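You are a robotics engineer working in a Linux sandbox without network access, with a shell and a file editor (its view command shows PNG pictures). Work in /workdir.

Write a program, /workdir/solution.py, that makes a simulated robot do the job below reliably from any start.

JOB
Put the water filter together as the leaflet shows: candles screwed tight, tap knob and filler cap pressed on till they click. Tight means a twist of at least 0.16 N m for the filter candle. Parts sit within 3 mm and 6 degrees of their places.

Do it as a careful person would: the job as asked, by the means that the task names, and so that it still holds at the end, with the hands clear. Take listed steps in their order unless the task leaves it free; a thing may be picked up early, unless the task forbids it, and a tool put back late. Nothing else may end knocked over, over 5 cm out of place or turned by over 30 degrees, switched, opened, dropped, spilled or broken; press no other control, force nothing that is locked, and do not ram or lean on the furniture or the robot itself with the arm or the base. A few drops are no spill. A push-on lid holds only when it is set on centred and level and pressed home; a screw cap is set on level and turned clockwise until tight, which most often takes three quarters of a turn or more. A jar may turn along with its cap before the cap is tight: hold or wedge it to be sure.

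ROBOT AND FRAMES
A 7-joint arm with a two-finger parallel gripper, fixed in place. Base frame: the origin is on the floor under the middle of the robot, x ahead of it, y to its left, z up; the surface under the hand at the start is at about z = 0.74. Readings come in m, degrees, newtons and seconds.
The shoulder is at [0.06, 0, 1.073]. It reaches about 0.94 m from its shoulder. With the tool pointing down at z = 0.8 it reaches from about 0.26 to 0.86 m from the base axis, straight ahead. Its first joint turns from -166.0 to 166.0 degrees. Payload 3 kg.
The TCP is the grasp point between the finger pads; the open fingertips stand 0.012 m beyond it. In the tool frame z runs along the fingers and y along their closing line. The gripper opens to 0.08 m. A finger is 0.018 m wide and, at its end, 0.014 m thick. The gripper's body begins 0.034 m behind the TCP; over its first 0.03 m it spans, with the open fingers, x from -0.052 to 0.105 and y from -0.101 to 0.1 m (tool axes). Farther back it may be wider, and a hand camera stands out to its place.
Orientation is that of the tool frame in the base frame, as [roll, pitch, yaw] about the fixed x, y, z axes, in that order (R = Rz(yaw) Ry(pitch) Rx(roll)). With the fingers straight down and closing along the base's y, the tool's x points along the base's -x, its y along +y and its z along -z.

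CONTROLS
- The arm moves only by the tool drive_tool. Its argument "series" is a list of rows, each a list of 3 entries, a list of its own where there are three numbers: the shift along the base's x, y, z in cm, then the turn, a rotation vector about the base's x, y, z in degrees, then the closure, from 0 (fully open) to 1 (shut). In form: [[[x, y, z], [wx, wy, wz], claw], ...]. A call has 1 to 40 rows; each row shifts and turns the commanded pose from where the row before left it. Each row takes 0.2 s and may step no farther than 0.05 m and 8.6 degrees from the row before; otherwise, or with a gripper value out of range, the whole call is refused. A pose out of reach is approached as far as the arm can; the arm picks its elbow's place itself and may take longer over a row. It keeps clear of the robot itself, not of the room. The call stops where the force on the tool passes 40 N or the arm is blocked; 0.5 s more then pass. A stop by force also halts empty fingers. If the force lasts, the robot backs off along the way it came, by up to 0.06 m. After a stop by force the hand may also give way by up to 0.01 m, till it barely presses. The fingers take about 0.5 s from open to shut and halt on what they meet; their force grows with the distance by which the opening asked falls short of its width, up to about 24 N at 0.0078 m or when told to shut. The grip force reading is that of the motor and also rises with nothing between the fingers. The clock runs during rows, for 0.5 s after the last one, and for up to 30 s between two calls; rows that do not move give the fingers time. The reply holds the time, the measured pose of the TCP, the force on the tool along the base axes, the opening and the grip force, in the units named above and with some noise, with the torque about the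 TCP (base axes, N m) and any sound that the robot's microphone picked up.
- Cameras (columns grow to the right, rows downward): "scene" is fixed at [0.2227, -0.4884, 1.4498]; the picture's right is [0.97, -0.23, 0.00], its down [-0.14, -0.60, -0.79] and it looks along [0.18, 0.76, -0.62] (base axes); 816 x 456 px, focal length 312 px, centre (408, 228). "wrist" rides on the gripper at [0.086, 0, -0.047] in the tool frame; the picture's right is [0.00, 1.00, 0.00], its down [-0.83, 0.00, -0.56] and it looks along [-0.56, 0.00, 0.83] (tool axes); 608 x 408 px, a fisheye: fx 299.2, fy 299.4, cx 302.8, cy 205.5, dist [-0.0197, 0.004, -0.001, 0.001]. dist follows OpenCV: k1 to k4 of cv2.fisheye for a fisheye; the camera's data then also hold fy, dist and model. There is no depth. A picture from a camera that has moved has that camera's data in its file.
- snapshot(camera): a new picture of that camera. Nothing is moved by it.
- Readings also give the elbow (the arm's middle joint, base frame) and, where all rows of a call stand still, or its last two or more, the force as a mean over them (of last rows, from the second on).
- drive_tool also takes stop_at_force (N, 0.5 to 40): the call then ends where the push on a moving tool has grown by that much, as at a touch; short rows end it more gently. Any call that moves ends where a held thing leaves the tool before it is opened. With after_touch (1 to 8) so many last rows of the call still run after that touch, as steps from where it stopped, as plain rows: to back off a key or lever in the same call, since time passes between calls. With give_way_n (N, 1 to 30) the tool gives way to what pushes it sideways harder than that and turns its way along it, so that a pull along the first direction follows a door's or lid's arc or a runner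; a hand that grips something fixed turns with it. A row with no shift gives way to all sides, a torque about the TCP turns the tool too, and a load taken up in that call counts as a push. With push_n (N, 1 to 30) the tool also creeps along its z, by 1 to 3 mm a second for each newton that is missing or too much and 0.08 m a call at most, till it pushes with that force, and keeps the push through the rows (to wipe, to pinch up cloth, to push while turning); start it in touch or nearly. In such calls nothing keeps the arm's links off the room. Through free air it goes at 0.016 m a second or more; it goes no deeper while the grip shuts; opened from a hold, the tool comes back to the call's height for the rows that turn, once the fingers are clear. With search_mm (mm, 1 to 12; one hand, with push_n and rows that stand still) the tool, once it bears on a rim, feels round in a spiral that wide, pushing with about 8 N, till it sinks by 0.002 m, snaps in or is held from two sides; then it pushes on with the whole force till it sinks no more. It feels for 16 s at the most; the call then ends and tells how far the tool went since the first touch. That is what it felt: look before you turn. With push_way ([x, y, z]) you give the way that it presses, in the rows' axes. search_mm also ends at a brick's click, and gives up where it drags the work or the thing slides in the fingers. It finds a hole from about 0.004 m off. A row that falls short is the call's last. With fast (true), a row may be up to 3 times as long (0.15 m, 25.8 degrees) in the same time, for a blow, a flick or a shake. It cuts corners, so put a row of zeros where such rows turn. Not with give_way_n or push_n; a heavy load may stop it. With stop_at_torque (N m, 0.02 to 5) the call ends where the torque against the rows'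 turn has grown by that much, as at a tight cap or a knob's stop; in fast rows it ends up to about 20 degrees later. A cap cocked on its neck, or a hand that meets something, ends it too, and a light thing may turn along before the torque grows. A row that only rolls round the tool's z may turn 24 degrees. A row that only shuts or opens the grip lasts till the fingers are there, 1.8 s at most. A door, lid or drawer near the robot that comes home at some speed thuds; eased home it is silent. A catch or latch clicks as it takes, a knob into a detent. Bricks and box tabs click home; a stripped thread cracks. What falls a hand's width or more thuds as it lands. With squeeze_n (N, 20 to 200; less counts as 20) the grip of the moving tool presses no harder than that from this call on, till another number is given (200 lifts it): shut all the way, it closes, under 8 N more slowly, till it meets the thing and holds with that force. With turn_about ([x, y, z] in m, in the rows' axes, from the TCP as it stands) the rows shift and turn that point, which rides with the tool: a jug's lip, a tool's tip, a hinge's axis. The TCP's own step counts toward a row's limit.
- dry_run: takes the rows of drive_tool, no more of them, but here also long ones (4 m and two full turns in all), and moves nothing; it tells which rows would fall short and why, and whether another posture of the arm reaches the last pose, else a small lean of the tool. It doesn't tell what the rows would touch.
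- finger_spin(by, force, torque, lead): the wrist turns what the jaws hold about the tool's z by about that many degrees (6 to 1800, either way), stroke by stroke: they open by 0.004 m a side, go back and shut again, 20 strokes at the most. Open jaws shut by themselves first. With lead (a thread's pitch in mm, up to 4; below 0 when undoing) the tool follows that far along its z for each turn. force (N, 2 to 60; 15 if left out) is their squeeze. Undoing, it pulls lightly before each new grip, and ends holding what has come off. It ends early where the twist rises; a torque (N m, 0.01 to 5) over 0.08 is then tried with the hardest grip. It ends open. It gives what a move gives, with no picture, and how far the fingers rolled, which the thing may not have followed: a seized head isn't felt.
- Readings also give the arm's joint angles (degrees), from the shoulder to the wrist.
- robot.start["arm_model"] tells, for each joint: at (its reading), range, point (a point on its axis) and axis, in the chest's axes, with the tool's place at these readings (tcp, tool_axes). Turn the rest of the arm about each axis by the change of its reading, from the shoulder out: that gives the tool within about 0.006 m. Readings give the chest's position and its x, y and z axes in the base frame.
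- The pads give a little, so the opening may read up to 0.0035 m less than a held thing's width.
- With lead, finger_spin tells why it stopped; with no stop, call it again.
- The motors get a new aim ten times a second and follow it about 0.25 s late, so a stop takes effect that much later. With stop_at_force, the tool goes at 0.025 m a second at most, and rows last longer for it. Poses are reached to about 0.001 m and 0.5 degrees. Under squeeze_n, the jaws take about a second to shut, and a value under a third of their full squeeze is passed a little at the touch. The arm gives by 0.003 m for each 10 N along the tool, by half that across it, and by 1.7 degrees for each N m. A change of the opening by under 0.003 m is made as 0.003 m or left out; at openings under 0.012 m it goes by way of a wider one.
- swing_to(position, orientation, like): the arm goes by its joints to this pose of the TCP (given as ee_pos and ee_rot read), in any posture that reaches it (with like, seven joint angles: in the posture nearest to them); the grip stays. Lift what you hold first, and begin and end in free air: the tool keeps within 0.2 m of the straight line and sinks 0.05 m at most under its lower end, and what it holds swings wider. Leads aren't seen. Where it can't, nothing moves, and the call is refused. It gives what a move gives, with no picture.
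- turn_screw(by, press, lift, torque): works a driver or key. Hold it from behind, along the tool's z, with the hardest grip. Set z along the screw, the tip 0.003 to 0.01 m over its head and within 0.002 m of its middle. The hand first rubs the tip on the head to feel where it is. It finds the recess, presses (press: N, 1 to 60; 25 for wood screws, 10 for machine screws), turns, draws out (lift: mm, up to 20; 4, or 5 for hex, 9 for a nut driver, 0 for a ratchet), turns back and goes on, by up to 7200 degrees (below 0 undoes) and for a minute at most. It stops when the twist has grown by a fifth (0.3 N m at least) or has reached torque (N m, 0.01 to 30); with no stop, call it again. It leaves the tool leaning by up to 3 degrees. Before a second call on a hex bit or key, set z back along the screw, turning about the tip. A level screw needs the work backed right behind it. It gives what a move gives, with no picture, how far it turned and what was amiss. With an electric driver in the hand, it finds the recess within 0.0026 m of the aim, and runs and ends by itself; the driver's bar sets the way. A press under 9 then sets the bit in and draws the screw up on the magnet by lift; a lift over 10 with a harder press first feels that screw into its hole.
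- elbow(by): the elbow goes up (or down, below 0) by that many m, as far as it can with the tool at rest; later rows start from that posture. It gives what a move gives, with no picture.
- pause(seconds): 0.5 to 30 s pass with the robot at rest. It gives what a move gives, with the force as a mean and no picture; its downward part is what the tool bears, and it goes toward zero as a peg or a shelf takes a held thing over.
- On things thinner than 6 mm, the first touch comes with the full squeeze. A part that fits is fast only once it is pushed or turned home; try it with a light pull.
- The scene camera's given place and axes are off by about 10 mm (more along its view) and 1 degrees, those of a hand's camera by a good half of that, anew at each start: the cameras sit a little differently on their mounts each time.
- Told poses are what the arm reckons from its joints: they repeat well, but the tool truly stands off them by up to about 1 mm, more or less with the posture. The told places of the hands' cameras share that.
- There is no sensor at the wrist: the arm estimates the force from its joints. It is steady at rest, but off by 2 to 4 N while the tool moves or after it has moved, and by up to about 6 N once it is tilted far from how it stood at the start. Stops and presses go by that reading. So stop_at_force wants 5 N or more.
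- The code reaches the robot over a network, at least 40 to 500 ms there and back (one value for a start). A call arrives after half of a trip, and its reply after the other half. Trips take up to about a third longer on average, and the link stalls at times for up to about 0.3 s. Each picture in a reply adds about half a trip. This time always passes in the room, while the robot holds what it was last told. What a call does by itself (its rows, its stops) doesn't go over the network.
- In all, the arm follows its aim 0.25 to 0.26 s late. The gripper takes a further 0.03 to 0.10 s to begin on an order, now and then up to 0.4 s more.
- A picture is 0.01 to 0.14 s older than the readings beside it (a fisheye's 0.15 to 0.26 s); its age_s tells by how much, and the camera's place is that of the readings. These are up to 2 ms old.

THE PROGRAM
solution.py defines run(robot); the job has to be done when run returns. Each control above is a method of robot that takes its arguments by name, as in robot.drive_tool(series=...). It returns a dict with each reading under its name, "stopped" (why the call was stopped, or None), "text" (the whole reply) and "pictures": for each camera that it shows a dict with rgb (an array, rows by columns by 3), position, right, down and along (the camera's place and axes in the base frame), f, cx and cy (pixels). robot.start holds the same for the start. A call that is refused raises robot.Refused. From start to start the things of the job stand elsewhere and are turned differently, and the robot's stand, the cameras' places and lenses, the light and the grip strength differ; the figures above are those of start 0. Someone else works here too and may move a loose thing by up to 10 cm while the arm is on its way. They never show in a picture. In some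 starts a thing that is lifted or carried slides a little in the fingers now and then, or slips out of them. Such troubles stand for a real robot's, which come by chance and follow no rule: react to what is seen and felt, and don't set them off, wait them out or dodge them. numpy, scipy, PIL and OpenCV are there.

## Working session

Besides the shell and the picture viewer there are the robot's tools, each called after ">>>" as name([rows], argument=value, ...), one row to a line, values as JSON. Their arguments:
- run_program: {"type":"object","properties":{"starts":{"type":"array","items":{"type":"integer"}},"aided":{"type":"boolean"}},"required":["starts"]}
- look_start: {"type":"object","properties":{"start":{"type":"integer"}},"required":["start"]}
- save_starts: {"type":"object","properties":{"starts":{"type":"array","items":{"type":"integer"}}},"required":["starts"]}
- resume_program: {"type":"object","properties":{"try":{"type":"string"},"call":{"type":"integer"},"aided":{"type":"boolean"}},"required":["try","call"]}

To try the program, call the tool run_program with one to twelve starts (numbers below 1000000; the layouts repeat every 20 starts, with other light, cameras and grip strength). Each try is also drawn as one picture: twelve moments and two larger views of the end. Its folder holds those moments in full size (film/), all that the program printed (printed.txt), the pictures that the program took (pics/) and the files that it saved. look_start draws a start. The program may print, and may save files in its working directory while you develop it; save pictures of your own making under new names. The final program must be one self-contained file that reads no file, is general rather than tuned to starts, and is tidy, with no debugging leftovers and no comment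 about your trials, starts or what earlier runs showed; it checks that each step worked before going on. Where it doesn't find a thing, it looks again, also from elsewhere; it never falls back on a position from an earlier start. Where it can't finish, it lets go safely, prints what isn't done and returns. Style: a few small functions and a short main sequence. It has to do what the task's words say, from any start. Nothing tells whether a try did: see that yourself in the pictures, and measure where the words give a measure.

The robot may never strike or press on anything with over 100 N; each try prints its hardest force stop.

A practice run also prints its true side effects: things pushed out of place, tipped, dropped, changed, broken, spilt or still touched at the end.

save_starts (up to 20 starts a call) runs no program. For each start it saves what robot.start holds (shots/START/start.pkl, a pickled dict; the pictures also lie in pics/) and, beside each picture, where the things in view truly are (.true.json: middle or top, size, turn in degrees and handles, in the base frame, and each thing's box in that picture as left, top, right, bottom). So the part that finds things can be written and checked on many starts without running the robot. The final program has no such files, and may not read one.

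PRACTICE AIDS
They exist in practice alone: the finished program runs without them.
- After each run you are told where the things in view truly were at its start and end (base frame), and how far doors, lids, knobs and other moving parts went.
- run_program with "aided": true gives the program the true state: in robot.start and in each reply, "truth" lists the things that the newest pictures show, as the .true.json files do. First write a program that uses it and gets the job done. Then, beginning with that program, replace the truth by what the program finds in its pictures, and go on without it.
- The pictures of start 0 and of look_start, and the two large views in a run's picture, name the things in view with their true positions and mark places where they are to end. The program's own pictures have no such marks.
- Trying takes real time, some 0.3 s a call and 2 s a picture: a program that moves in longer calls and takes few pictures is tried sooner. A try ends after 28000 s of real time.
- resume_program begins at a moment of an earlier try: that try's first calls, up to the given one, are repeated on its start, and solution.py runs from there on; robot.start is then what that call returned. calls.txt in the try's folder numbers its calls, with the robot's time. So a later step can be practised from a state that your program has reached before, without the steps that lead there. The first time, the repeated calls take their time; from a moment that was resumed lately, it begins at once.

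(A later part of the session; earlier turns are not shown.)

```bash
cd /workdir && cat src/d_plan.py src/e_job.py src/f_main.py
```

```text
# ---------------------------------------------------------------- the leaflet's steps, and how each part is held

class Grip:
    """A way to hold a part, by where the fingertips go in its frame (mm) and the width between them.
    With `roll` the hand comes in leaning sideways, for reach, and the part tips to follow as the fingers shut."""

    def __init__(self, tip, heading, lean, roll, spare, width, squeeze, cost):
        self.tool = facing(np.array(tip) * MM, heading, lean) @ shift(z=-12)
        self.entry = nudged(self.tool, turn=X * roll)
        self.width, self.squeeze, self.opening = width * MM, squeeze * MM, min((width + 2 * spare) * MM, STROKE)
        self.lean, self.cost = lean, cost + (abs(lean) + roll) / 10 + 4 / spare


def grips(tips, width, headings=range(0, 360, 10), leans=(0, -8, 8, -16, 16, 24, 32), rolls=[0], spares=(10, 5), squeeze=0, cost=0):
    return [Grip(*choice, width, squeeze, cost) for choice in itertools.product(tips, headings, leans, rolls, spares)]


GRIPS = {
    DISH: grips([(x, y, 7) for x in (-38.6, 38.6) for y in (-6, -9)], 2.4, [90], (6, 9, 12), spares=[6], cost=1)
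    + grips([(0, 0, 4)], 56, (0, 180)),
    GRID: grips([(0, y, 14) for y in (-6, -9, -12)], 72, (90, 270), (0, 3, 6, 9, 12), spares=[4]) + grips([(0, 0, 8)], 48, (0, 180)),
    LOWER: grips([(0, -46.6, 72)], 3, (0, 180), (0, -8, 8), spares=[12]),
    UPPER: grips([(0, -46.6, 50)], 3, (0, 180), (0, -8, 8, -16, 16), (0, 6, 12, 18, 24), [14]),
    KNOB: grips([(0, 0, 8)], 25), CARTRIDGE: grips([(0, 0, 61)], 15), WASHER: grips([(0, 0, 5)], 31.2, squeeze=28.5),
    CANDLE: grips([(0, 0, 61)], 24.6), COVER: grips([(0, 0, 35)], 56), SIEVE: grips([(0, 0, 23)], 56), CAP: grips([(0, 0, 16)], 21)}
ASLANT = (33, 147, 213, 327)  # the headings that leave the fingers room to open inside the upper tank
LEANS = {kind: 32 for kind in GRIPS} | {WASHER: 0, CANDLE: 0, KNOB: 16, CAP: 16}


class Step:
    """A part, the part that takes it, and where it rests there before any pressing or screwing.
    It engages `depth` mm above that seat and is let go `drop` mm above it."""

    def __init__(self, kind, base, seat, depth, drop=0):
        self.kind, self.base, self.seat = kind, base, seat
        self.rim, self.drop = (depth - drop) * MM, drop * MM


STEPS = [Step(DISH, STAND, shift(0, -97.2, 7), 6, 3.5), Step(GRID, DISH, shift(z=3.5), 11),
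         Step(LOWER, STAND, shift(z=84), 8), Step(KNOB, LOWER, shift(0, -97, 40.2), 8, 0.3),
         Step(CARTRIDGE, LOWER, shift(z=3.7), 10), Step(UPPER, LOWER, shift(z=88), 12),
         *(Step(WASHER, UPPER, shift(x, 0, 4), 22.5, 23.5) for x in STUDS),
         *(Step(CANDLE, UPPER, shift(x, 0, 16.8), 7.5) for x in STUDS),
         Step(COVER, UPPER, shift(z=68.5), 8), Step(SIEVE, COVER, shift(z=24), 20), Step(CAP, SIEVE, shift(z=25.5), 6.5)]
THREAD = 4.8 * MM


# ---------------------------------------------------------------- room for the hand

HAND_ENDS = np.array([(0, -104, -60), (0, 104, -60), (108, 0, -60), (-52, 0, -60)]) * MM
WRIST_BALLS = np.array([(shift(88) @ spin(Z, swing) @ shift(-88, y))[:3, 3] for swing in (-16, 6) for y in (0, 40, 80)])
SIGHT_LINE = np.linspace((86, 0, -47), (36, 0, -8), 12) * MM
BODY = hand_boxes(0)[4:]


class Room:
    """The things near the hand's way, and the outline of the area that's known to hold nothing else."""

    def __init__(self, things, outline, *frames):
        points, places = np.vstack([thing.cloud() for thing in things]), np.array(frames)[:, :3, 3]
        near = (points > places.min(0) - [0.25, 0.25, 0.1]).all(1) & (points < places.max(0) + [0.25, 0.25, 1]).all(1)
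        self.points, self.outline = points[near], outline

    def clearance(self, tool, boxes):
        """The gap, up to 30 mm, between the things and the wrist or these boxes of the tool frame."""
        balls = carry(wrist_frame(tool), WRIST_BALLS)
        gap = cdist(self.points[self.points[:, 2] > balls[:, 2].min() - 0.086], balls).min(initial=0.086) - 0.056
        local = carry(inv(tool), self.points)
        local = local[((local > boxes.min((0, 1)) - gap) & (local < boxes.max((0, 1)) + gap)).all(1)]
        for low, high in boxes:
            gap = beyond(local - (low + high) / 2, (high - low) / 2).min(initial=gap) if gap > 0 else gap
        return gap

    def cost(self, tool, boxes):
        """How awkward this pose of the hand is; infinite where it can't be taken."""
        if not reachable(tool):
            return np.inf
        gap = self.clearance(tool, boxes)
        if gap < 2 * MM:
            return np.inf
        outside = max(-cv2.pointPolygonTest(self.outline, corner[:2].tolist(), True) for corner in carry(tool, HAND_ENDS))
        blind = cdist(self.points, carry(tool, SIGHT_LINE)).min(initial=1) < 5 * MM
        return 12 * MM / gap + 3 * blind + (max(outside, 0) / 0.04) ** 2 + ((wrist_turn(tool) - 45) / 150) ** 2

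    def best_release(self, kind, tool, seat):
        """The least awkward pose that brings a part to the seat, if `tool` is the hand's pose on it; and its cost."""
        headings = np.array(ASLANT if kind is WASHER else range(0, 360, 10))
        tools = [seat @ spin(Z, yaw) @ tool for yaw in ([0] if kind.period else headings - bearing(-tool[:3, 0]))]
        costs = [self.cost(nudged(tool, Z * 0.002), BODY) for tool in tools]
        return tools[np.argmin(costs)], min(costs)


class Bench:
    """The parts that are built in and those that are still loose."""

    def __init__(self, built, loose):
        self.built, self.loose = built, loose
        points = np.vstack([thing.cloud() for thing in self.things])
        self.area = cv2.convexHull(np.float32(points[:, :2]))
        self.outline = cv2.convexHull(np.float32(np.vstack([points, SHOULDER])[:, :2]))

    @property
    def things(self):
        return self.built + self.loose

    def base(self, step):
        return next(thing for thing in self.built if thing.kind is step.base)

    def seat(self, step):
        return self.base(step).frame @ step.seat

    def sits(self, thing, step):
        off = inv(self.seat(step)) @ thing.frame
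        return thing.kind is step.kind and norm(off[:2, 3]) < 5 * MM and abs(off[2, 3]) < 3 * MM and tilt(off) < 4

    def move_filter(self, frame):
        change = frame @ inv(self.built[0].frame)
        for thing in self.built:
            thing.frame = change @ thing.frame

    def room(self, absent, *frames):
        return Room([thing for thing in self.things if thing not in absent], self.outline, *frames)

    def best_grip(self, thing, seat, lean=90, absent=()):
        """The least awkward grip that can be taken where the thing is and let go at the seat, with its cost."""
        here, there = self.room([thing, *absent], thing.frame), self.room([thing, *absent], seat)
        best, least, releases = None, 20, {}
        for grip in sorted((grip for grip in GRIPS[thing.kind] if abs(grip.lean) <= lean), key=lambda grip: grip.cost):
            key = grip if thing.kind.period else grip.lean
            if key not in releases and grip.cost < least:
                releases[key] = there.best_release(thing.kind, grip.tool, seat)[1]
            if grip.cost + releases.get(key, np.inf) < least:
                cost = grip.cost + releases[key] + here.cost(thing.frame @ grip.entry, hand_boxes(grip.opening))
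                if cost < least:
                    best, least = grip, cost
        return best, least

    def free_spot(self, thing, shun):
        """A frame on the bench, within easy reach and away from the place `shun`, with the most room for the thing."""
        stand, (*half, height) = self.built[0].frame, thing.kind.box[1]
        points = carry(inv(stand), np.vstack([other.cloud()[::5] for other in self.things if other is not thing]))
        berth = 0.4 * np.maximum(points[:, 2], height)

        def openness(spot):
            place, gaps = carry(stand, spot), beyond(points[:, :2] - spot[:2], half)
            margins = [gaps.min() - 0.01, cv2.pointPolygonTest(self.area, place[:2].tolist(), True) - half[1] + 0.01,
                       norm((place - shun)[:2]) - 0.11, 0.74 - norm((place - SHOULDER)[:2]),
                       beyond(spot[:2] + [0, 0.135], np.add(half, [0.145, 0.08])) if height > 0.045 else 1]
            return (gaps - berth).min() if min(margins) > 0 else min(margins) - 1
        spots = (np.array([x, y, 0]) * MM for x in range(-300, 450, 15) for y in range(-240, 150, 15))
        spot = max(spots, key=openness)
        return stand @ pose(spot) if openness(spot) > -1 else thing.frame

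    def shut_in(self, step):
        """The loose parts that would be hard to get at beside the filter, once this step has made it taller."""
        filter_then = [*self.built, Thing(step.kind, self.seat(step))]
        for thing in self.loose if step.kind in (LOWER, UPPER) else []:
            room, lean = Room(filter_then, self.outline, thing.frame), LEANS[thing.kind] if step.kind is UPPER else 90
            tools = (thing.frame @ grip.entry for grip in GRIPS[thing.kind] if abs(grip.lean) <= lean)
            if thing.kind is not step.kind and not any(reachable(tool) and room.clearance(tool, BODY) > 8 * MM for tool in tools):
                yield thing

    def clearing_move(self, thing, seat):
        """Thing, grip and spot for setting the thing aside, or else the neighbour that most bars it from the seat."""
        near = sorted(self.loose, key=lambda other: norm(other.place - thing.place))[1:5]
        for other in [thing, *sorted(near, key=lambda other: self.best_grip(thing, seat, absent=[other])[1])[:2]]:
            spot = self.free_spot(other, thing.place)
            grip, cost = self.best_grip(other, spot)
            if cost < 8 and spot is not other.frame and not other.aside:
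                return other, grip, spot

    def next_move(self, step):
        """The thing to take next, the grip, and a spot to set it aside on (None where it goes to its seat)."""
        seat = nudged(self.seat(step), Z * step.drop)
        wanted = [(thing, *self.best_grip(thing, seat, LEANS[step.kind])) for thing in self.loose if thing.kind is step.kind]
        thing, grip, cost = min(wanted, key=lambda choice: choice[2])
        cramped = [(other, self.free_spot(other, other.place)) for other in self.shut_in(step) if not other.aside]
        for other, goal in cramped + ([(thing, seat)] if cost > (19 if thing.aside else 9.5) else []):
            move = self.clearing_move(other, goal)
            if move:
                return move
        if not grip:
            raise Trouble(f"the hand has no room to take the {step.kind.name}")
        return thing, grip, None


# ---------------------------------------------------------------- the robot at the bench

class Job:
    """The arm with its camera, what's known of the bench, and the part in the hand."""

    def __init__(self, robot):
        self.robot, self.arm = robot, Arm(robot)
        self.camera = Camera(self.arm.tool, robot.start["pictures"]["wrist"])
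        self.home, self.site, self.bench = self.arm.tool, None, None
        self.held = self.hold = self.taken_from = None

    def look(self):
        return View(self.camera, self.robot.snapshot(camera="wrist")["pictures"]["wrist"], self.arm.reading)

    def boxes(self):
        """The hand and its load, as boxes in the tool frame."""
        boxes = hand_boxes(max(self.arm.opening, STROKE * (1 - self.arm.closure)))
        if self.held:
            load = carry(self.hold, self.held.kind.cloud)
            boxes = np.vstack([boxes, [[load.min(0), load.max(0)]]])
        return boxes

    def safe_height(self):
        """The tool's height at which hand and load pass over any loose part, wherever that has been put."""
        tallest = max((thing.kind.box[1, 2] for thing in self.bench.loose if thing is not self.held), default=0)
        return self.site[2, 3] + tallest + self.boxes()[:, 1, 2].max() + 0.015

    def travel(self, goal):
        """Goes to the pose, over all that's in the way."""
        start, boxes = self.arm.aim, self.boxes()
        room = self.bench.room([self.held], start, goal)
        lowest = max(start[2, 3], goal[2, 3], self.safe_height() if norm((goal - start)[:2, 3]) > 0.015 else 0)
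        for height in lowest + np.arange(0, 0.35, 0.015):
            route = [within_reach(nudged(end, Z * (height - end[2, 3]))) for end in (start, goal)]
            if all(room.clearance(tool, boxes) > 0.02 for tool in leg(*route, 0.1)):
                break
        stopped = self.arm.move(*route, within_reach(goal))
        self.arm.raise_elbow()
        return stopped

    def visit(self, tool):
        """Goes with open fingers to the pose, or as far above it as keeps the hand clear."""
        self.arm.closure = 0
        while self.bench.room([], tool).clearance(within_reach(tool), hand_boxes(STROKE)) < 0.025:
            tool = nudged(tool, Z * 0.02)
        self.travel(tool)

    def look_from(self, tool):
        self.visit(tool) if self.bench else self.arm.move(tool)
        return self.look()


# ---------------------------------------------------------------- finding what stands where

BENCH = 0.74
SURE = 0.45
FREE = np.array([3, 3, 3, 4, 4, 4])
SURVEY = [((-210, -40, 270), 100, 0), ((-130, -60, 250), 5, -12), ((0, -170, 290), 90, 10),
          ((140, -110, 260), 175, 0), ((230, -130, 250), 90, -12), ((220, -130, 230), 20, 12)]


def survey_poses(site, sideways=0):
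    yaw = bearing(site[:3, 0])
    return [facing(carry(site, np.add(place, [sideways, 0, 0]) * MM), yaw + heading, lean) for place, heading, lean in SURVEY]


def poses_round(place):
    outward = bearing(place - SHOULDER)
    return [facing([*place[:2], BENCH + 0.19], outward + turn) @ shift(20) for turn in (-60, 30, 120)]


def find_stand(job):
    start = bearing(job.home[:3, 3] - SHOULDER)
    for ahead in start, start - 45, start + 45:
        place = SHOULDER + 0.42 * spin(Z, ahead)[:3, 0] + 0.03 * Z
        views = [job.look_from(facing(place, ahead + turn, 10)) for turn in (-45, 0, 45)]
        area = pose([*SHOULDER[:2], BENCH], Z * (ahead - 90)) @ shift(y=550), 1.6, 0.8
        stand, found = find(STAND, views, area, [], 4 * MM)
        note("stand", stand, found)
        if found > 0.35:
            return stand
    raise Trouble("the stand isn't in sight")


def calibrate(stand, views):
    """Finds the camera's mount from where each picture alone shows the stand."""
    for span, step in (27, 3), (9, 1.5):
        rows, misses = [np.diag([0, 0, 0.1, 0, 0, 0])], [np.zeros(6)]
        for view in views:
            seen = Thing(STAND, stand.frame)
            best_of(seen, [view], [], around(seen.frame, [(axis, span, step) for axis in (X, Y, Z)]))
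            fit([seen], [view], [], np.array([20, 20, 20, 0.5, 0.5, 3]), (6, 4, 3))
            weight = match(seen, [view], []) ** 2
            rows.append(weight * np.c_[np.eye(3), -view.frame[:3, :3]])
            misses.append(weight * (seen.place - stand.place))
        change = np.linalg.lstsq(np.vstack(rows), np.concatenate(misses), rcond=None)[0]
        stand.frame = nudged(stand.frame, change[:3])
        views[0].camera.mount = views[0].camera.mount @ pose(change[3:])
        fit([stand], views, [], ON_BENCH, (6, 4, 3, 2), calibrate=True)


def survey(job):
    """Finds the stand, calibrates the camera on it, and finds every part."""
    for _ in range(3):
        job.camera.mount = job.camera.told
        stand = find_stand(job)
        views = [job.look_from(tool) for tool in survey_poses(stand.frame)]
        calibrate(stand, views)
        note("calibrated %s" % np.round([match(stand, [view], []) for view in views], 2), stand, match(stand, views, []))
        if min(match(stand, [view], []) for view in views) > 0.25:
            break
    job.site, job.bench = stand.frame, Bench([stand], [])
    missing = take_stock(job, views, PARTS)
    fit(job.bench.things, views, job.bench.things, ON_BENCH, (3, 2, 1.5, 1.5), calibrate=True)
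    job.site = stand.frame
    search(job, missing)
    job.bench = Bench([stand], job.bench.loose)


def take_stock(job, views, missing):
    """Brings the bench up to date from the pictures; returns the kinds of the parts that are still missing."""
    bench, area = job.bench, (job.site @ shift(30, -20), 1.04, 0.56)
    for thing in [thing for thing in bench.loose if in_view(thing, views, bench.things)]:
        if settle(thing, views, bench.things) < SURE:
            note("gone", thing, match(thing, views, bench.things))
            bench.loose.remove(thing)
            missing = [*missing, thing.kind]
    unseen = []
    for kind in sorted(missing, key=[STAND, *PARTS].index):
        thing, found = find(kind, views, area, bench.loose if kind is STAND else bench.things)
        note("found " + kind.name, thing, found)
        if found < SURE:
            unseen.append(kind)
        elif kind is STAND:
            bench.move_filter(thing.frame)
            fit(bench.built, views, bench.things, ON_BENCH)
        else:
            bench.loose.append(thing)
    return unseen


def search(job, missing, *first_rounds):
    """Looks from one round of poses after another until no part is missing."""
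    for tools in [*first_rounds, *(survey_poses(job.site, sideways) for sideways in (50, -50, 0))]:
        if missing:
            missing = take_stock(job, [job.look_from(tool) for tool in tools], missing)
    if missing:
        raise Trouble(f"no {missing[0].name} is in sight")


def at_seat(job, thing, seat):
    """Looks for the part at its seat, where it may also lie askew; tells whether it's there."""
    things, views = job.bench.things, []
    for swing, tips in (0, ()), (40, [(X, 8, 8), (Y, 8, 8)]):
        if swing:
            job.travel(nudged(job.arm.aim, turn=Z * swing * np.sign(45 - wrist_turn(job.arm.aim))))
        views.append(job.look())
        fits = []
        for frame in around(seat, turns=tips):
            thing.frame = frame
            best_of(thing, views, things, around(frame, [(axis, 6 if tips else 3, 1.5) for axis in (X, Y, Z)]))
            fit([thing], views, things, FREE)
            fits.append((match(thing, views, things) - tilt(thing.frame) / 100, thing.frame))
        found, thing.frame = max(fits, key=lambda result: result[0])
        off = inv(seat) @ thing.frame
        note("seated %s %.1f" % ((off[:3, 3] / MM).round(1), tilt(off)), thing, found)
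        if found > 0.35 and (swing or norm(off[:3, 3]) < 3 * MM and tilt(off) < 3):
            return True
    return False


def locate(job, thing, step):
    """Finds a part that has been let go, lost or moved: at the step's seat, or else on the bench."""
    place, seat = thing.place, job.bench.seat(step)
    if thing not in job.bench.loose:
        search(job, [STAND])
    elif thing.kind is not step.kind or norm((place - seat[:3, 3])[:2]) > 0.06 or not at_seat(job, thing, seat):
        job.bench.loose.remove(thing)
        search(job, [thing.kind], poses_round(place))


# ---------------------------------------------------------------- taking a part

IN_GRIP = np.array([1, 0.05, 1, 1, 2, 0.1])


class Mishap(Exception):
    """A thing isn't where it was believed to be."""


def confirm(job, thing):
    """Looks whether the loose thing is still in its place, and fits it there; returns the picture."""
    view, before = job.look(), thing.frame
    others = [other for other in job.bench.things if other is not thing]
    found, rival = settle(thing, [view], others), find(thing.kind, [view], (before, 0.3, 0.3), others)[1]
    note("confirm rival %.2f" % rival, thing, found)
    if found < max(0.33, rival - 0.15):
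        thing.frame = before
        raise Mishap(thing)
    return view


def fit_load(thing, view, things):
    """Fits the held thing as it sat, or else as it sits after sliding down or swinging between the pads."""
    start, pinch, edges = thing.frame, view.tool @ shift(z=8), view.edges_of(thing, things)
    fit([thing], [view], things, IN_GRIP, about=pinch)
    firm, thing.frame = thing.frame, start
    best_of(thing, [view], things, around(start, [(Z, 9, 1)], [(pinch[:3, 1], 9, 1)], pinch[:3, 3]))
    fit([thing], [view], things, IN_GRIP, about=pinch)
    slid = gain(view, edges, firm, thing.frame)
    if slid < 0.05:
        thing.frame = firm
    note("load %d %.1f px %.2f" % (slid >= 0.05, drift(thing, view, start), slid), thing, match(thing, [view], things))
    return match(thing, [view], things)


def track_load(job, slack=2):
    """Looks whether the held part is still there, and whether it has slid by over `slack` pixels; returns the picture."""
    thing, view, things = job.held, job.look(), job.bench.things
    kept = thing.frame = view.tool @ job.hold
    if not job.arm.holds:
        job.held = None
        raise Mishap(thing)
    if len(view.edges_of(thing, things)) > 20 and fit_load(thing, view, things) < 0.25:
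        raise Mishap(thing)
    if drift(thing, view, kept) > slack:
        job.hold = inv(view.tool) @ thing.frame
    return view


def approach(job, thing, grip):
    """Brings the open fingers round the thing, which is looked at from above and again from there."""
    hover = nudged(thing.frame @ grip.entry, Z * 0.075)
    job.travel(nudged(hover, Z * max(job.safe_height() - hover[2, 3], 0)))
    above = confirm(job, thing)
    seen = thing.frame
    for _ in range(3):
        aimed = thing.frame
        arrived = job.arm.align(aimed @ grip.entry, 1 * MM)
        near = confirm(job, thing)
        if norm((thing.frame - seen)[:3, 3]) < 3 * MM:
            fit([thing], [above, near], job.bench.things, ON_BENCH, (2, 1.5))
            note("joint", thing, match(thing, [above, near], job.bench.things))
        if arrived and norm((thing.frame - aimed)[:3, 3]) < 1.5 * MM:
            return
    if not arrived:
        raise Mishap(thing)


def pick(job, thing, grip):
    arm = job.arm
    arm.closure = 1 - grip.opening / STROKE
    approach(job, thing, grip)
    arm.jaws(grip.squeeze)
    if not arm.holds or not -4.5 * MM < arm.opening - grip.width < 3 * MM:
        arm.jaws(grip.opening)
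        raise Mishap(thing)
    miss = (inv(arm.tool) @ thing.frame @ grip.entry)[:3, 3]
    job.held, job.hold, job.taken_from = thing, pose(miss * [1, 0, 1]) @ inv(grip.tool), thing.frame
    arm.rise(0.03)
    track_load(job, slack=0)


# ---------------------------------------------------------------- putting a part in its place

FEELS = [(0, 0), (0, 0), (1.3, 0), (-1.3, 0), (0, 1.3), (0, -1.3)]


def carry_over(job, seat, height):
    """Brings the held part over the seat, turned as suits the hand; returns the seat turned that way."""
    goal = job.bench.room([job.held], seat).best_release(job.held.kind, inv(job.hold), seat)[0]
    job.travel(nudged(goal, Z * height))
    return goal @ job.hold


def release(job):
    job.arm.jaws(max(job.arm.opening + 0.006, 0.015))
    job.held = None
    job.arm.rise(0.05)


def set_down(job, spot):
    thing = job.held
    spot = carry_over(job, spot, 0.04)
    with contextlib.suppress(Mishap):
        track_load(job)
    job.arm.creep(nudged(spot @ inv(job.hold), -Z * 0.003), 5)
    thing.frame = spot
    release(job)


def line_up(job, step, offset):
    """Brings the held part over its base, to just above where it engages; returns the hand's pose for letting go."""
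    base, things, view = job.bench.base(step), job.bench.things, track_load(job)
    before = base.frame
    if uncovered(base, view, things) < 0.2 or settle(base, [view], things) < 0.35:
        base.frame = before
        if max(match(thing, [view], things) for thing in job.bench.built) < 0.35:
            raise Mishap(base)
    note("base", base, match(base, [view], things))
    for _ in range(3):
        goal, hold = nudged(job.bench.seat(step) @ offset @ inv(job.hold), Z * step.drop), job.hold
        job.arm.align(nudged(goal, Z * (step.rim + 0.002)), 0.4 * MM)
        track_load(job)
        if hold is job.hold:
            break
    return goal


def insert(job, step):
    """Lowers the held part into its seat. Where it catches it's pushed a little harder; off a rim it's lifted again."""
    arm, seat = job.arm, job.bench.seat(step)
    turn = pose(turn=turn_between(np.eye(4), inv(seat) @ carry_over(job, nudged(seat, Z * step.drop), step.rim + 0.027)))
    for feel in FEELS:
        goal = line_up(job, step, shift(*feel) @ turn)
        for force in 5, 10:
            stopped = arm.creep(nudged(goal, -Z * (0.001 if step.drop else 0.005)), force)
            job.held.frame, left = arm.tool @ job.hold, (arm.tool - goal)[2, 3]
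            note("in %s" % ((arm.tool - goal)[:3, 3] / MM).round(1), job.held, 0)
            if not stopped or left < (1.2 if step.drop else 2.5) * MM:
                return release(job)
            if left > step.rim - 2 * MM:
                break
        arm.move(nudged(goal, Z * (step.rim + 0.027)), speed=0.05)
    raise Mishap(job.bench.base(step))


def move_part(job, step):
    """Takes the step's part to its seat, or first sets aside what's in the way."""
    thing, grip, spot = job.bench.next_move(step)
    pick(job, thing, grip)
    if spot is None:
        insert(job, step)
        locate(job, thing, step)
    else:
        thing.aside = True
        set_down(job, spot)


def put_in(job, step):
    """Goes on until a picture shows the step's part in its seat, finding again whatever has moved; returns the part."""
    bench = job.bench
    for _ in range(14):
        try:
            move_part(job, step)
        except Mishap as mishap:
            note("MISHAP", mishap.args[0], 0)
            set_down(job, job.taken_from) if job.held else job.arm.rise(0.05)
            locate(job, *mishap.args, step)
        for thing in bench.loose:
            if bench.sits(thing, step):
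                off = inv(bench.seat(step)) @ thing.frame
                thing.frame = bench.seat(step) @ pose(np.clip(off[:3, 3], -MM, MM) * [1, 1, 0], Z * bearing(off[:3, 0]))
                bench.loose.remove(thing)
                bench.built.append(thing)
                return thing
    raise Trouble(f"the {step.kind.name} doesn't get into its seat")


# ---------------------------------------------------------------- pressing on and screwing tight

TIGHT = 0.26


def press(job, thing, tool, opening):
    """Pushes the thing down from this pose of the hand, harder at each try, until it clicks."""
    arm = job.arm
    arm.closure, arm.clicked = 1 - opening / STROKE, False
    job.travel(nudged(tool, Z * 0.015))
    arm.align(tool, 0.7 * MM)
    for force in 16, 24, 32:
        if not arm.clicked:
            arm.creep(nudged(tool, -Z * 0.02), force)
            arm.move(nudged(arm.tool, Z * 0.0005))
    arm.rise(0.05, 0.03)
    if not arm.clicked:
        raise Trouble(f"the {thing.kind.name} doesn't click")
    thing.frame = thing.frame @ shift(z=-2)


def press_knob(job, knob):
    """One open finger presses the knob while the hand's body keeps the light tank from tipping."""
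    tank = next(thing for thing in job.bench.built if thing.kind is LOWER)
    press(job, knob, tank.frame @ facing(np.array([0, -47, 73]) * MM, 180), STROKE)


def press_cap(job, cap):
    press(job, cap, facing(carry(cap.frame, Z * 0.045), bearing(-job.arm.tool[:3, 0])), 0)


def screw(job, candle):
    """Turns the candle down its stud until it takes the twist without turning on."""
    arm, tight = job.arm, False
    tool = job.bench.room([candle], candle.frame).best_release(CANDLE, GRIPS[CANDLE][0].tool, candle.frame)[0]
    arm.closure = 1 - 0.04 / STROKE
    job.travel(nudged(tool, Z * 0.03))
    arm.align(tool, 0.7 * MM)
    for _ in range(6):
        if not tight:
            arm.take(job.robot.finger_spin(by=1440, force=24, torque=TIGHT, lead=1.6))
            reason = arm.reading["stopped"] or ""
            slips = re.search(r"at about ([\d.]+) N m", reason)
            tight = float(slips[1]) > 0.2 if slips else "twist" in reason and arm.reading["fingers rolled"] < 30
    release(job)
    home = nudged(candle.frame, -Z * THREAD)
    if not (tight and at_seat(job, candle, home) and (candle.frame - home)[2, 3] < THREAD / 2):
        raise Trouble("a filter candle doesn't get tight")
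    candle.frame = home


def assemble(job, step):
    """Does one step of the leaflet."""
    thing = put_in(job, step)
    fasten = {KNOB: press_knob, CANDLE: screw, CAP: press_cap}.get(step.kind)
    if fasten:
        fasten(job, thing)


def withdraw(job):
    """Puts back what the hand still holds, and takes the hand clear."""
    if job.held and job.arm.holds:
        job.arm.rise(0.04, 0.03)
        set_down(job, job.taken_from)
    if job.bench:
        job.arm.rise(0.05)
        job.visit(job.home)


def run(robot):
    job, steps = Job(robot), list(STEPS)
    try:
        survey(job)
        while steps:
            assemble(job, steps[0])
            steps.pop(0)
        print("The water filter is put together.")
    except (Trouble, Mishap, robot.Refused) as trouble:
        print(f"Stopped: {trouble}. Not fitted: {', '.join(step.kind.name for step in steps)}.")
    withdraw(job)
```

>>> run_program(starts=[40,41,42,43,44,45,46,47,48,49,50,51], aided=true)

```text
start 40: the program ran to its end; ended at 984 s after 354 calls; force stops 0; side effects: none; picture: runs/026_start40/film.png
truly, at the start (base frame, m): drip dish middle [0.324, 0.45, 0.747], turned -34.0 degrees; drip grid middle [0.429, 0.382, 0.749], turned -34.0 degrees; clear lower tank middle [0.231, 0.699, 0.79], turned -44.0 degrees; mineral cartridge middle [0.292, 0.549, 0.778], turned -42.0 degrees; blue upper tank middle [0.393, 0.798, 0.778], turned -66.0 degrees; red sealing washer middle [0.55, 0.358, 0.744], turned -12.0 degrees; red sealing washer middle [0.605, 0.31, 0.744], turned -53.0 degrees; red sealing washer middle [0.643, 0.27, 0.744], turned -40.0 degrees; filter cover middle [0.758, 0.419, 0.762], turned -54.0 degrees; green filler sieve middle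 [0.484, 0.293, 0.755], turned -56.0 degrees; blue tap knob middle [0.654, 0.198, 0.749], turned -48.0 degrees; filter candle middle [0.603, 0.421, 0.777], turned -52.0 degrees; filter candle middle [0.662, 0.335, 0.777], turned -54.0 degrees; filter candle middle [0.725, 0.254, 0.777], turned -61.0 degrees; blue filler cap middle [0.561, 0.223, 0.754], turned -45.0 degrees
truly, at the end (base frame, m): drip dish middle [0.447, 0.504, 0.754], turned -45.0 degrees; drip grid middle [0.447, 0.505, 0.76], turned -46.0 degrees; clear lower tank middle [0.494, 0.551, 0.874], turned -45.0 degrees; mineral cartridge middle [0.515, 0.572, 0.866], turned -33.0 degrees; blue upper tank middle [0.516, 0.572, 0.95], turned -46.0 degrees; filter cover middle [0.515, 0.572, 1.003], turned -46.0 degrees; green filler sieve middle [0.515, 0.572, 1.02], turned -47.0 degrees; blue tap knob middle [0.447, 0.504, 0.871], turned 71.0 degrees; blue filler cap middle [0.515, 0.572, 1.044], turned -15.0 degrees
DONE

start 41: the program ran to its end; ended at 929 s after 343 calls; force stops 0; side effects: none; picture: runs/026_start41/film.png
truly, at the start (base frame, m): drip dish middle [0.326, 0.451, 0.747], turned -48.0 degrees; drip grid middle [0.442, 0.384, 0.749], turned -33.0 degrees; clear lower tank middle [0.202, 0.695, 0.79], turned -60.0 degrees; mineral cartridge middle [0.269, 0.528, 0.778], turned -43.0 degrees; blue upper tank middle [0.341, 0.825, 0.778], turned -60.0 degrees; red sealing washer middle [0.534, 0.342, 0.744], turned -39.0 degrees; red sealing washer middle [0.627, 0.328, 0.744], turned -36.0 degrees; red sealing washer middle [0.663, 0.271, 0.744], turned -69.0 degrees; filter cover middle [0.794, 0.438, 0.762], turned -57.0 degrees; green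 filler sieve middle [0.484, 0.292, 0.755], turned -42.0 degrees; blue tap knob middle [0.65, 0.166, 0.749], turned -58.0 degrees; filter candle middle [0.605, 0.388, 0.777], turned -50.0 degrees; filter candle middle [0.695, 0.357, 0.777], turned -25.0 degrees; filter candle middle [0.767, 0.303, 0.777], turned -69.0 degrees; blue filler cap middle [0.552, 0.246, 0.754], turned -45.0 degrees
truly, at the end (base frame, m): drip dish middle [0.446, 0.504, 0.754], turned -45.0 degrees; drip grid middle [0.446, 0.504, 0.76], turned -45.0 degrees; clear lower tank middle [0.494, 0.551, 0.874], turned -45.0 degrees; mineral cartridge middle [0.515, 0.572, 0.866], turned -63.0 degrees; blue upper tank middle [0.516, 0.572, 0.95], turned -46.0 degrees; filter cover middle [0.516, 0.573, 1.003], turned -46.0 degrees; green filler sieve middle [0.515, 0.574, 1.02], turned -62.0 degrees; blue tap knob middle [0.446, 0.504, 0.871], turned 51.0 degrees; blue filler cap middle [0.515, 0.574, 1.044], turned -26.0 degrees
DONE

start 42: the program ran to its end; ended at 1015 s after 377 calls; force stops 0; side effects: none; picture: runs/026_start42/film.png
truly, at the start (base frame, m): drip dish middle [0.315, 0.495, 0.747], turned -12.0 degrees; drip grid middle [0.423, 0.366, 0.749], turned -45.0 degrees; clear lower tank middle [0.206, 0.706, 0.79], turned -46.0 degrees; mineral cartridge middle [0.348, 0.616, 0.778], turned -38.0 degrees; blue upper tank middle [0.391, 0.839, 0.778], turned -19.0 degrees; red sealing washer middle [0.52, 0.37, 0.744], turned -42.0 degrees; red sealing washer middle [0.595, 0.301, 0.744], turned -45.0 degrees; red sealing washer middle [0.685, 0.241, 0.744], turned -41.0 degrees; filter cover middle [0.723, 0.43, 0.762], turned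 -54.0 degrees; green filler sieve middle [0.494, 0.283, 0.755], turned -60.0 degrees; blue tap knob middle [0.601, 0.152, 0.749], turned -46.0 degrees; filter candle middle [0.604, 0.373, 0.777], turned -56.0 degrees; filter candle middle [0.662, 0.324, 0.777], turned -48.0 degrees; filter candle middle [0.731, 0.274, 0.777], turned -54.0 degrees; blue filler cap middle [0.577, 0.232, 0.754], turned -39.0 degrees
truly, at the end (base frame, m): drip dish middle [0.447, 0.504, 0.754], turned -46.0 degrees; drip grid middle [0.446, 0.504, 0.76], turned -47.0 degrees; clear lower tank middle [0.494, 0.551, 0.874], turned -45.0 degrees; mineral cartridge middle [0.515, 0.573, 0.866], turned 52.0 degrees; blue upper tank middle [0.514, 0.572, 0.95], turned -45.0 degrees; filter cover middle [0.514, 0.572, 1.003], turned -45.0 degrees; green filler sieve middle [0.513, 0.573, 1.02], turned -59.0 degrees; blue tap knob middle [0.446, 0.503, 0.871], turned 55.0 degrees; blue filler cap middle [0.513, 0.573, 1.044], turned -14.0 degrees
DONE

start 43: the program ran to its end; ended at 985 s after 348 calls; force stops 0; side effects: none; picture: runs/026_start43/film.png
truly, at the start (base frame, m): drip dish middle [0.31, 0.455, 0.747], turned -48.0 degrees; drip grid middle [0.415, 0.398, 0.749], turned -50.0 degrees; clear lower tank middle [0.212, 0.692, 0.79], turned -41.0 degrees; mineral cartridge middle [0.274, 0.551, 0.778], turned -54.0 degrees; blue upper tank middle [0.438, 0.819, 0.778], turned -40.0 degrees; red sealing washer middle [0.554, 0.346, 0.744], turned -65.0 degrees; red sealing washer middle [0.607, 0.31, 0.744], turned -44.0 degrees; red sealing washer middle [0.693, 0.23, 0.744], turned -23.0 degrees; filter cover middle [0.783, 0.422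, 0.762], turned -56.0 degrees; green filler sieve middle [0.484, 0.31, 0.755], turned -44.0 degrees; blue tap knob middle [0.664, 0.185, 0.749], turned -39.0 degrees; filter candle middle [0.573, 0.415, 0.777], turned -30.0 degrees; filter candle middle [0.66, 0.369, 0.777], turned -44.0 degrees; filter candle middle [0.733, 0.275, 0.777], turned -33.0 degrees; blue filler cap middle [0.558, 0.234, 0.754], turned -52.0 degrees
truly, at the end (base frame, m): drip dish middle [0.446, 0.503, 0.754], turned -45.0 degrees; drip grid middle [0.446, 0.504, 0.76], turned -45.0 degrees; clear lower tank middle [0.494, 0.552, 0.874], turned -45.0 degrees; mineral cartridge middle [0.515, 0.573, 0.866], turned -64.0 degrees; blue upper tank middle [0.515, 0.573, 0.95], turned -45.0 degrees; filter cover middle [0.515, 0.574, 1.003], turned -45.0 degrees; green filler sieve middle [0.515, 0.575, 1.02], turned -30.0 degrees; blue tap knob middle [0.447, 0.504, 0.871], turned 61.0 degrees; blue filler cap middle [0.515, 0.575, 1.044], turned -22.0 degrees
DONE

start 44: the program ran to its end; ended at 1115 s after 378 calls; force stops 0; side effects: none; picture: runs/026_start44/film.png
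truly, at the start (base frame, m): drip dish middle [0.334, 0.459, 0.747], turned -23.0 degrees; drip grid middle [0.395, 0.372, 0.749], turned -38.0 degrees; clear lower tank middle [0.221, 0.682, 0.79], turned -34.0 degrees; mineral cartridge middle [0.257, 0.52, 0.778], turned -35.0 degrees; blue upper tank middle [0.394, 0.783, 0.778], turned -59.0 degrees; red sealing washer middle [0.517, 0.357, 0.744], turned -25.0 degrees; red sealing washer middle [0.599, 0.304, 0.744], turned -33.0 degrees; red sealing washer middle [0.644, 0.204, 0.744], turned -44.0 degrees; filter cover middle [0.782, 0.454, 0.762], turned -47.0 degrees; green filler sieve middle [0.459, 0.313, 0.755], turned -52.0 degrees; blue tap knob middle [0.696, 0.236, 0.749], turned -9.0 degrees; filter candle middle [0.607, 0.414, 0.777], turned -58.0 degrees; filter candle middle [0.652, 0.347, 0.777], turned -52.0 degrees; filter candle middle [0.749, 0.271, 0.777], turned -40.0 degrees; blue filler cap middle [0.548, 0.254, 0.754], turned -47.0 degrees
truly, at the end (base frame, m): drip dish middle [0.446, 0.504, 0.754], turned -45.0 degrees; drip grid middle [0.446, 0.505, 0.76], turned -45.0 degrees; clear lower tank middle [0.494, 0.551, 0.874], turned -45.0 degrees; mineral cartridge middle [0.514, 0.572, 0.866], turned -44.0 degrees; blue upper tank middle [0.514, 0.573, 0.95], turned -44.0 degrees; filter cover middle [0.514, 0.573, 1.003], turned -44.0 degrees; green filler sieve middle [0.697, 0.318, 0.755], turned -173.0 degrees; blue tap knob middle [0.446, 0.503, 0.871], turned 72.0 degrees; filter candle middle [0.514, 0.573, 0.961], turned -41.0 degrees; filter candle middle [0.557, 0.531, 0.961], turned 84.0 degrees; blue filler cap middle [0.548, 0.254, 0.754], turned -47.0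 degrees
FAILED Trouble('no filler sieve is in sight')

start 45: the program ran to its end; ended at 518 s after 245 calls; force stops 0; side effects: none; picture: runs/026_start45/film.png
truly, at the start (base frame, m): drip dish middle [0.332, 0.46, 0.747], turned -58.0 degrees; drip grid middle [0.442, 0.379, 0.749], turned -50.0 degrees; clear lower tank middle [0.193, 0.676, 0.79], turned -57.0 degrees; mineral cartridge middle [0.277, 0.538, 0.778], turned -38.0 degrees; blue upper tank middle [0.383, 0.784, 0.778], turned -65.0 degrees; red sealing washer middle [0.536, 0.336, 0.744], turned -46.0 degrees; red sealing washer middle [0.618, 0.316, 0.744], turned -41.0 degrees; red sealing washer middle [0.611, 0.249, 0.744], turned -45.0 degrees; filter cover middle [0.765, 0.475, 0.762], turned -18.0 degrees; green filler sieve middle [0.483, 0.287, 0.755], turned -39.0 degrees; blue tap knob middle [0.668, 0.2, 0.749], turned -45.0 degrees; filter candle middle [0.576, 0.405, 0.777], turned -67.0 degrees; filter candle middle [0.663, 0.358, 0.777], turned -57.0 degrees; filter candle middle [0.705, 0.295, 0.777], turned -20.0 degrees; blue filler cap middle [0.544, 0.228, 0.754], turned -49.0 degrees
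truly, at the end (base frame, m): drip dish middle [0.447, 0.504, 0.754], turned -45.0 degrees; drip grid middle [0.447, 0.504, 0.76], turned -45.0 degrees; clear lower tank middle [0.495, 0.551, 0.874], turned -45.0 degrees; mineral cartridge middle [0.515, 0.571, 0.866], turned -48.0 degrees; blue upper tank middle [0.516, 0.572, 0.95], turned -45.0 degrees; red sealing washer middle [0.515, 0.572, 0.92], turned -8.0 degrees; red sealing washer middle [0.414, 0.547, 0.755], turned -22.0 degrees; filter cover middle [0.765, 0.475, 0.762], turned -18.0 degrees; green filler sieve middle [0.452, 0.316, 0.755], turned -40.0 degrees; blue tap knob middle [0.447, 0.503, 0.871], turned 71.0 degrees; filter candle middle [0.155, 0.635, 0.777], turned -17.0 degrees; filter candle middle [0.663, 0.358, 0.777], turned -57.0 degrees; filter candle middle [0.705, 0.295, 0.777], turned -20.0 degrees; blue filler cap middle [0.544, 0.228, 0.754], turned -49.0 degrees
FAILED Trouble('the hand has no room to take the sealing washer')

start 46: the program ran to its end; ended at 1062 s after 545 calls; force stops 0; side effects: none; picture: runs/026_start46/film.png
truly, at the start (base frame, m): drip dish middle [0.327, 0.456, 0.747], turned -33.0 degrees; drip grid middle [0.43, 0.365, 0.749], turned -53.0 degrees; clear lower tank middle [0.206, 0.69, 0.79], turned -24.0 degrees; mineral cartridge middle [0.272, 0.53, 0.778], turned -47.0 degrees; blue upper tank middle [0.408, 0.82, 0.778], turned -42.0 degrees; red sealing washer middle [0.546, 0.352, 0.744], turned -29.0 degrees; red sealing washer middle [0.589, 0.295, 0.744], turned -43.0 degrees; red sealing washer middle [0.652, 0.28, 0.744], turned -53.0 degrees; filter cover middle [0.773, 0.47, 0.762], turned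 -38.0 degrees; green filler sieve middle [0.49, 0.289, 0.755], turned -37.0 degrees; blue tap knob middle [0.618, 0.135, 0.749], turned -56.0 degrees; filter candle middle [0.608, 0.394, 0.777], turned -57.0 degrees; filter candle middle [0.667, 0.361, 0.777], turned -64.0 degrees; filter candle middle [0.753, 0.281, 0.777], turned -22.0 degrees; blue filler cap middle [0.543, 0.228, 0.754], turned -43.0 degrees
truly, at the end (base frame, m): drip dish middle [0.446, 0.504, 0.754], turned -45.0 degrees; drip grid middle [0.445, 0.504, 0.76], turned -44.0 degrees; clear lower tank middle [0.495, 0.552, 0.874], turned -45.0 degrees; mineral cartridge middle [0.272, 0.53, 0.778], turned -47.0 degrees; blue upper tank middle [0.408, 0.82, 0.778], turned -42.0 degrees; red sealing washer middle [0.546, 0.352, 0.744], turned -29.0 degrees; red sealing washer middle [0.589, 0.295, 0.744], turned -43.0 degrees; red sealing washer middle [0.652, 0.28, 0.744], turned -53.0 degrees; filter cover middle [0.773, 0.47, 0.762], turned -38.0 degrees; green filler sieve middle [0.49, 0.289, 0.755], turned -37.0 degrees; blue tap knob middle [0.447, 0.504, 0.872], turned 53.0 degrees; filter candle middle [0.608, 0.394, 0.777], turned -57.0 degrees; filter candle middle [0.667, 0.361, 0.777], turned -64.0 degrees; filter candle middle [0.753, 0.281, 0.777], turned -22.0 degrees; blue filler cap middle [0.543, 0.228, 0.754], turned -43.0 degrees
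FAILED Trouble("the tap knob doesn't click")

start 47: the program ran to its end; ended at 965 s after 321 calls; force stops 0; side effects: none; picture: runs/026_start47/film.png
truly, at the start (base frame, m): drip dish middle [0.348, 0.464, 0.747], turned -58.0 degrees; drip grid middle [0.444, 0.388, 0.749], turned -37.0 degrees; clear lower tank middle [0.188, 0.668, 0.79], turned -53.0 degrees; mineral cartridge middle [0.252, 0.525, 0.778], turned -61.0 degrees; blue upper tank middle [0.39, 0.817, 0.778], turned -39.0 degrees; red sealing washer middle [0.55, 0.354, 0.744], turned -21.0 degrees; red sealing washer middle [0.595, 0.301, 0.744], turned -45.0 degrees; red sealing washer middle [0.678, 0.267, 0.744], turned -48.0 degrees; filter cover middle [0.711, 0.431, 0.762], turned -42.0 degrees; green filler sieve middle [0.474, 0.298, 0.755], turned -48.0 degrees; blue tap knob middle [0.646, 0.144, 0.749], turned -12.0 degrees; filter candle middle [0.587, 0.404, 0.777], turned -32.0 degrees; filter candle middle [0.655, 0.329, 0.777], turned -29.0 degrees; filter candle middle [0.766, 0.275, 0.777], turned -46.0 degrees; blue filler cap middle [0.57, 0.234, 0.754], turned -49.0 degrees
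truly, at the end (base frame, m): drip dish middle [0.447, 0.504, 0.754], turned -45.0 degrees; drip grid middle [0.447, 0.504, 0.76], turned -44.0 degrees; clear lower tank middle [0.494, 0.552, 0.874], turned -45.0 degrees; mineral cartridge middle [0.516, 0.573, 0.866], turned -80.0 degrees; blue upper tank middle [0.515, 0.574, 0.95], turned -45.0 degrees; filter cover middle [0.515, 0.574, 1.003], turned -45.0 degrees; green filler sieve middle [0.515, 0.575, 1.02], turned -38.0 degrees; blue tap knob middle [0.447, 0.504, 0.871], turned 98.0 degrees; blue filler cap middle [0.515, 0.575, 1.044], turned -19.0 degrees
DONE

start 48: the program ran to its end; ended at 1057 s after 386 calls; force stops 0; side effects: none; picture: runs/026_start48/film.png
truly, at the start (base frame, m): drip dish middle [0.291, 0.5, 0.747], turned -42.0 degrees; drip grid middle [0.373, 0.419, 0.749], turned -33.0 degrees; clear lower tank middle [0.206, 0.681, 0.79], turned -39.0 degrees; mineral cartridge middle [0.317, 0.59, 0.778], turned -63.0 degrees; blue upper tank middle [0.4, 0.793, 0.778], turned -71.0 degrees; red sealing washer middle [0.546, 0.33, 0.744], turned -49.0 degrees; red sealing washer middle [0.507, 0.271, 0.744], turned -13.0 degrees; red sealing washer middle [0.617, 0.317, 0.744], turned -21.0 degrees; filter cover middle [0.762, 0.395, 0.762], turned -36.0 degrees; green filler sieve middle [0.441, 0.336, 0.755], turned -58.0 degrees; blue tap knob middle [0.625, 0.193, 0.749], turned -42.0 degrees; filter candle middle [0.573, 0.416, 0.777], turned -43.0 degrees; filter candle middle [0.618, 0.46, 0.777], turned -61.0 degrees; filter candle middle [0.701, 0.299, 0.777], turned -61.0 degrees; blue filler cap middle [0.557, 0.226, 0.754], turned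 -46.0 degrees
truly, at the end (base frame, m): drip dish middle [0.447, 0.504, 0.754], turned -46.0 degrees; drip grid middle [0.447, 0.504, 0.76], turned -47.0 degrees; clear lower tank middle [0.494, 0.551, 0.874], turned -45.0 degrees; mineral cartridge middle [0.515, 0.573, 0.866], turned -114.0 degrees; blue upper tank middle [0.515, 0.572, 0.95], turned -45.0 degrees; filter cover middle [0.515, 0.573, 1.003], turned -45.0 degrees; green filler sieve middle [0.514, 0.574, 1.02], turned -49.0 degrees; blue tap knob middle [0.446, 0.504, 0.871], turned 77.0 degrees; blue filler cap middle [0.514, 0.574, 1.044], turned -12.0 degrees
DONE

start 49: the program ran to its end; ended at 878 s after 326 calls; force stops 0; side effects: none; picture: runs/026_start49/film.png
truly, at the start (base frame, m): drip dish middle [0.575, 0.098, 0.747], turned -81.0 degrees; drip grid middle [0.56, -0.023, 0.749], turned -101.0 degrees; clear lower tank middle [0.656, 0.359, 0.79], turned -89.0 degrees; mineral cartridge middle [0.625, 0.193, 0.778], turned -70.0 degrees; blue upper tank middle [0.852, 0.279, 0.778], turned -84.0 degrees; red sealing washer middle [0.712, -0.129, 0.744], turned -104.0 degrees; red sealing washer middle [0.654, -0.184, 0.744], turned -93.0 degrees; red sealing washer middle [0.651, -0.264, 0.744], turned -87.0 degrees; filter cover middle [0.842, -0.272, 0.762], turned -87.0 degrees; green filler sieve middle [0.545, -0.138, 0.755], turned -98.0 degrees; blue tap knob middle [0.602, -0.352, 0.749], turned -98.0 degrees; filter candle middle [0.775, -0.126, 0.777], turned -94.0 degrees; filter candle middle [0.737, -0.229, 0.777], turned -98.0 degrees; filter candle middle [0.674, -0.339, 0.777], turned -77.0 degrees; blue filler cap middle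 [0.566, -0.247, 0.754], turned -86.0 degrees
truly, at the end (base frame, m): drip dish middle [0.672, 0.04, 0.754], turned -90.0 degrees; drip grid middle [0.672, 0.04, 0.76], turned -90.0 degrees; clear lower tank middle [0.739, 0.04, 0.874], turned -90.0 degrees; mineral cartridge middle [0.77, 0.04, 0.866], turned -119.0 degrees; blue upper tank middle [0.769, 0.039, 0.95], turned -90.0 degrees; filter cover middle [0.844, -0.272, 0.762], turned -86.0 degrees; green filler sieve middle [0.545, -0.138, 0.755], turned -98.0 degrees; blue tap knob middle [0.672, 0.04, 0.871], turned 32.0 degrees; filter candle middle [0.769, 0.099, 0.961], turned -135.0 degrees; filter candle middle [0.586, -0.386, 0.759], turned -141.0 degrees; filter candle middle [0.769, 0.039, 0.961], turned 36.0 degrees; blue filler cap middle [0.566, -0.247, 0.754], turned -86.0 degrees
FAILED Trouble('no filter candle is in sight')

start 50: the program ran to its end; ended at 1094 s after 407 calls; force stops 0; side effects: none; picture: runs/026_start50/film.png
truly, at the start (base frame, m): drip dish middle [0.33, 0.451, 0.747], turned -50.0 degrees; drip grid middle [0.42, 0.358, 0.749], turned -61.0 degrees; clear lower tank middle [0.178, 0.674, 0.79], turned -39.0 degrees; mineral cartridge middle [0.258, 0.535, 0.778], turned -21.0 degrees; blue upper tank middle [0.407, 0.808, 0.778], turned -66.0 degrees; red sealing washer middle [0.583, 0.373, 0.744], turned -42.0 degrees; red sealing washer middle [0.619, 0.298, 0.744], turned -48.0 degrees; red sealing washer middle [0.709, 0.27, 0.744], turned -73.0 degrees; filter cover middle [0.761, 0.474, 0.762], turned -46.0 degrees; green filler sieve middle [0.499, 0.304, 0.755], turned -40.0 degrees; blue tap knob middle [0.682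, 0.155, 0.749], turned -71.0 degrees; filter candle middle [0.602, 0.436, 0.777], turned -35.0 degrees; filter candle middle [0.665, 0.342, 0.777], turned -42.0 degrees; filter candle middle [0.761, 0.32, 0.777], turned -36.0 degrees; blue filler cap middle [0.545, 0.227, 0.754], turned -49.0 degrees
truly, at the end (base frame, m): drip dish middle [0.447, 0.503, 0.754], turned -45.0 degrees; drip grid middle [0.447, 0.502, 0.76], turned -45.0 degrees; clear lower tank middle [0.494, 0.551, 0.874], turned -45.0 degrees; mineral cartridge middle [0.515, 0.572, 0.866], turned -31.0 degrees; blue upper tank middle [0.515, 0.572, 0.95], turned -46.0 degrees; filter cover middle [0.515, 0.573, 1.003], turned -46.0 degrees; green filler sieve middle [0.514, 0.573, 1.02], turned -30.0 degrees; blue tap knob middle [0.446, 0.504, 0.871], turned 40.0 degrees; blue filler cap middle [0.514, 0.573, 1.044], turned -30.0 degrees
DONE

start 51: the program ran to its end; ended at 1170 s after 431 calls; force stops 0; side effects: none; picture: runs/026_start51/film.png
truly, at the start (base frame, m): drip dish middle [0.337, 0.47, 0.747], turned -40.0 degrees; drip grid middle [0.43, 0.405, 0.749], turned -46.0 degrees; clear lower tank middle [0.183, 0.679, 0.79], turned -40.0 degrees; mineral cartridge middle [0.275, 0.548, 0.778], turned -33.0 degrees; blue upper tank middle [0.419, 0.823, 0.778], turned -21.0 degrees; red sealing washer middle [0.532, 0.343, 0.744], turned -32.0 degrees; red sealing washer middle [0.58, 0.319, 0.744], turned -46.0 degrees; red sealing washer middle [0.739, 0.266, 0.744], turned -36.0 degrees; filter cover middle [0.782, 0.397, 0.762], turned -37.0 degrees; green filler sieve middle [0.465, 0.32, 0.755], turned -48.0 degrees; blue tap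 knob middle [0.661, 0.196, 0.749], turned -72.0 degrees; filter candle middle [0.593, 0.384, 0.777], turned -54.0 degrees; filter candle middle [0.67, 0.507, 0.777], turned -18.0 degrees; filter candle middle [0.687, 0.306, 0.777], turned -77.0 degrees; blue filler cap middle [0.545, 0.243, 0.754], turned -75.0 degrees
truly, at the end (base frame, m): drip dish middle [0.447, 0.504, 0.754], turned -45.0 degrees; drip grid middle [0.447, 0.504, 0.76], turned -45.0 degrees; clear lower tank middle [0.494, 0.551, 0.874], turned -45.0 degrees; mineral cartridge middle [0.515, 0.573, 0.866], turned -44.0 degrees; blue upper tank middle [0.515, 0.573, 0.95], turned -46.0 degrees; filter cover middle [0.515, 0.573, 1.003], turned -46.0 degrees; green filler sieve middle [0.515, 0.573, 1.02], turned -38.0 degrees; blue tap knob middle [0.446, 0.504, 0.871], turned 47.0 degrees; blue filler cap middle [0.515, 0.573, 1.044], turned -56.0 degrees
DONE
```

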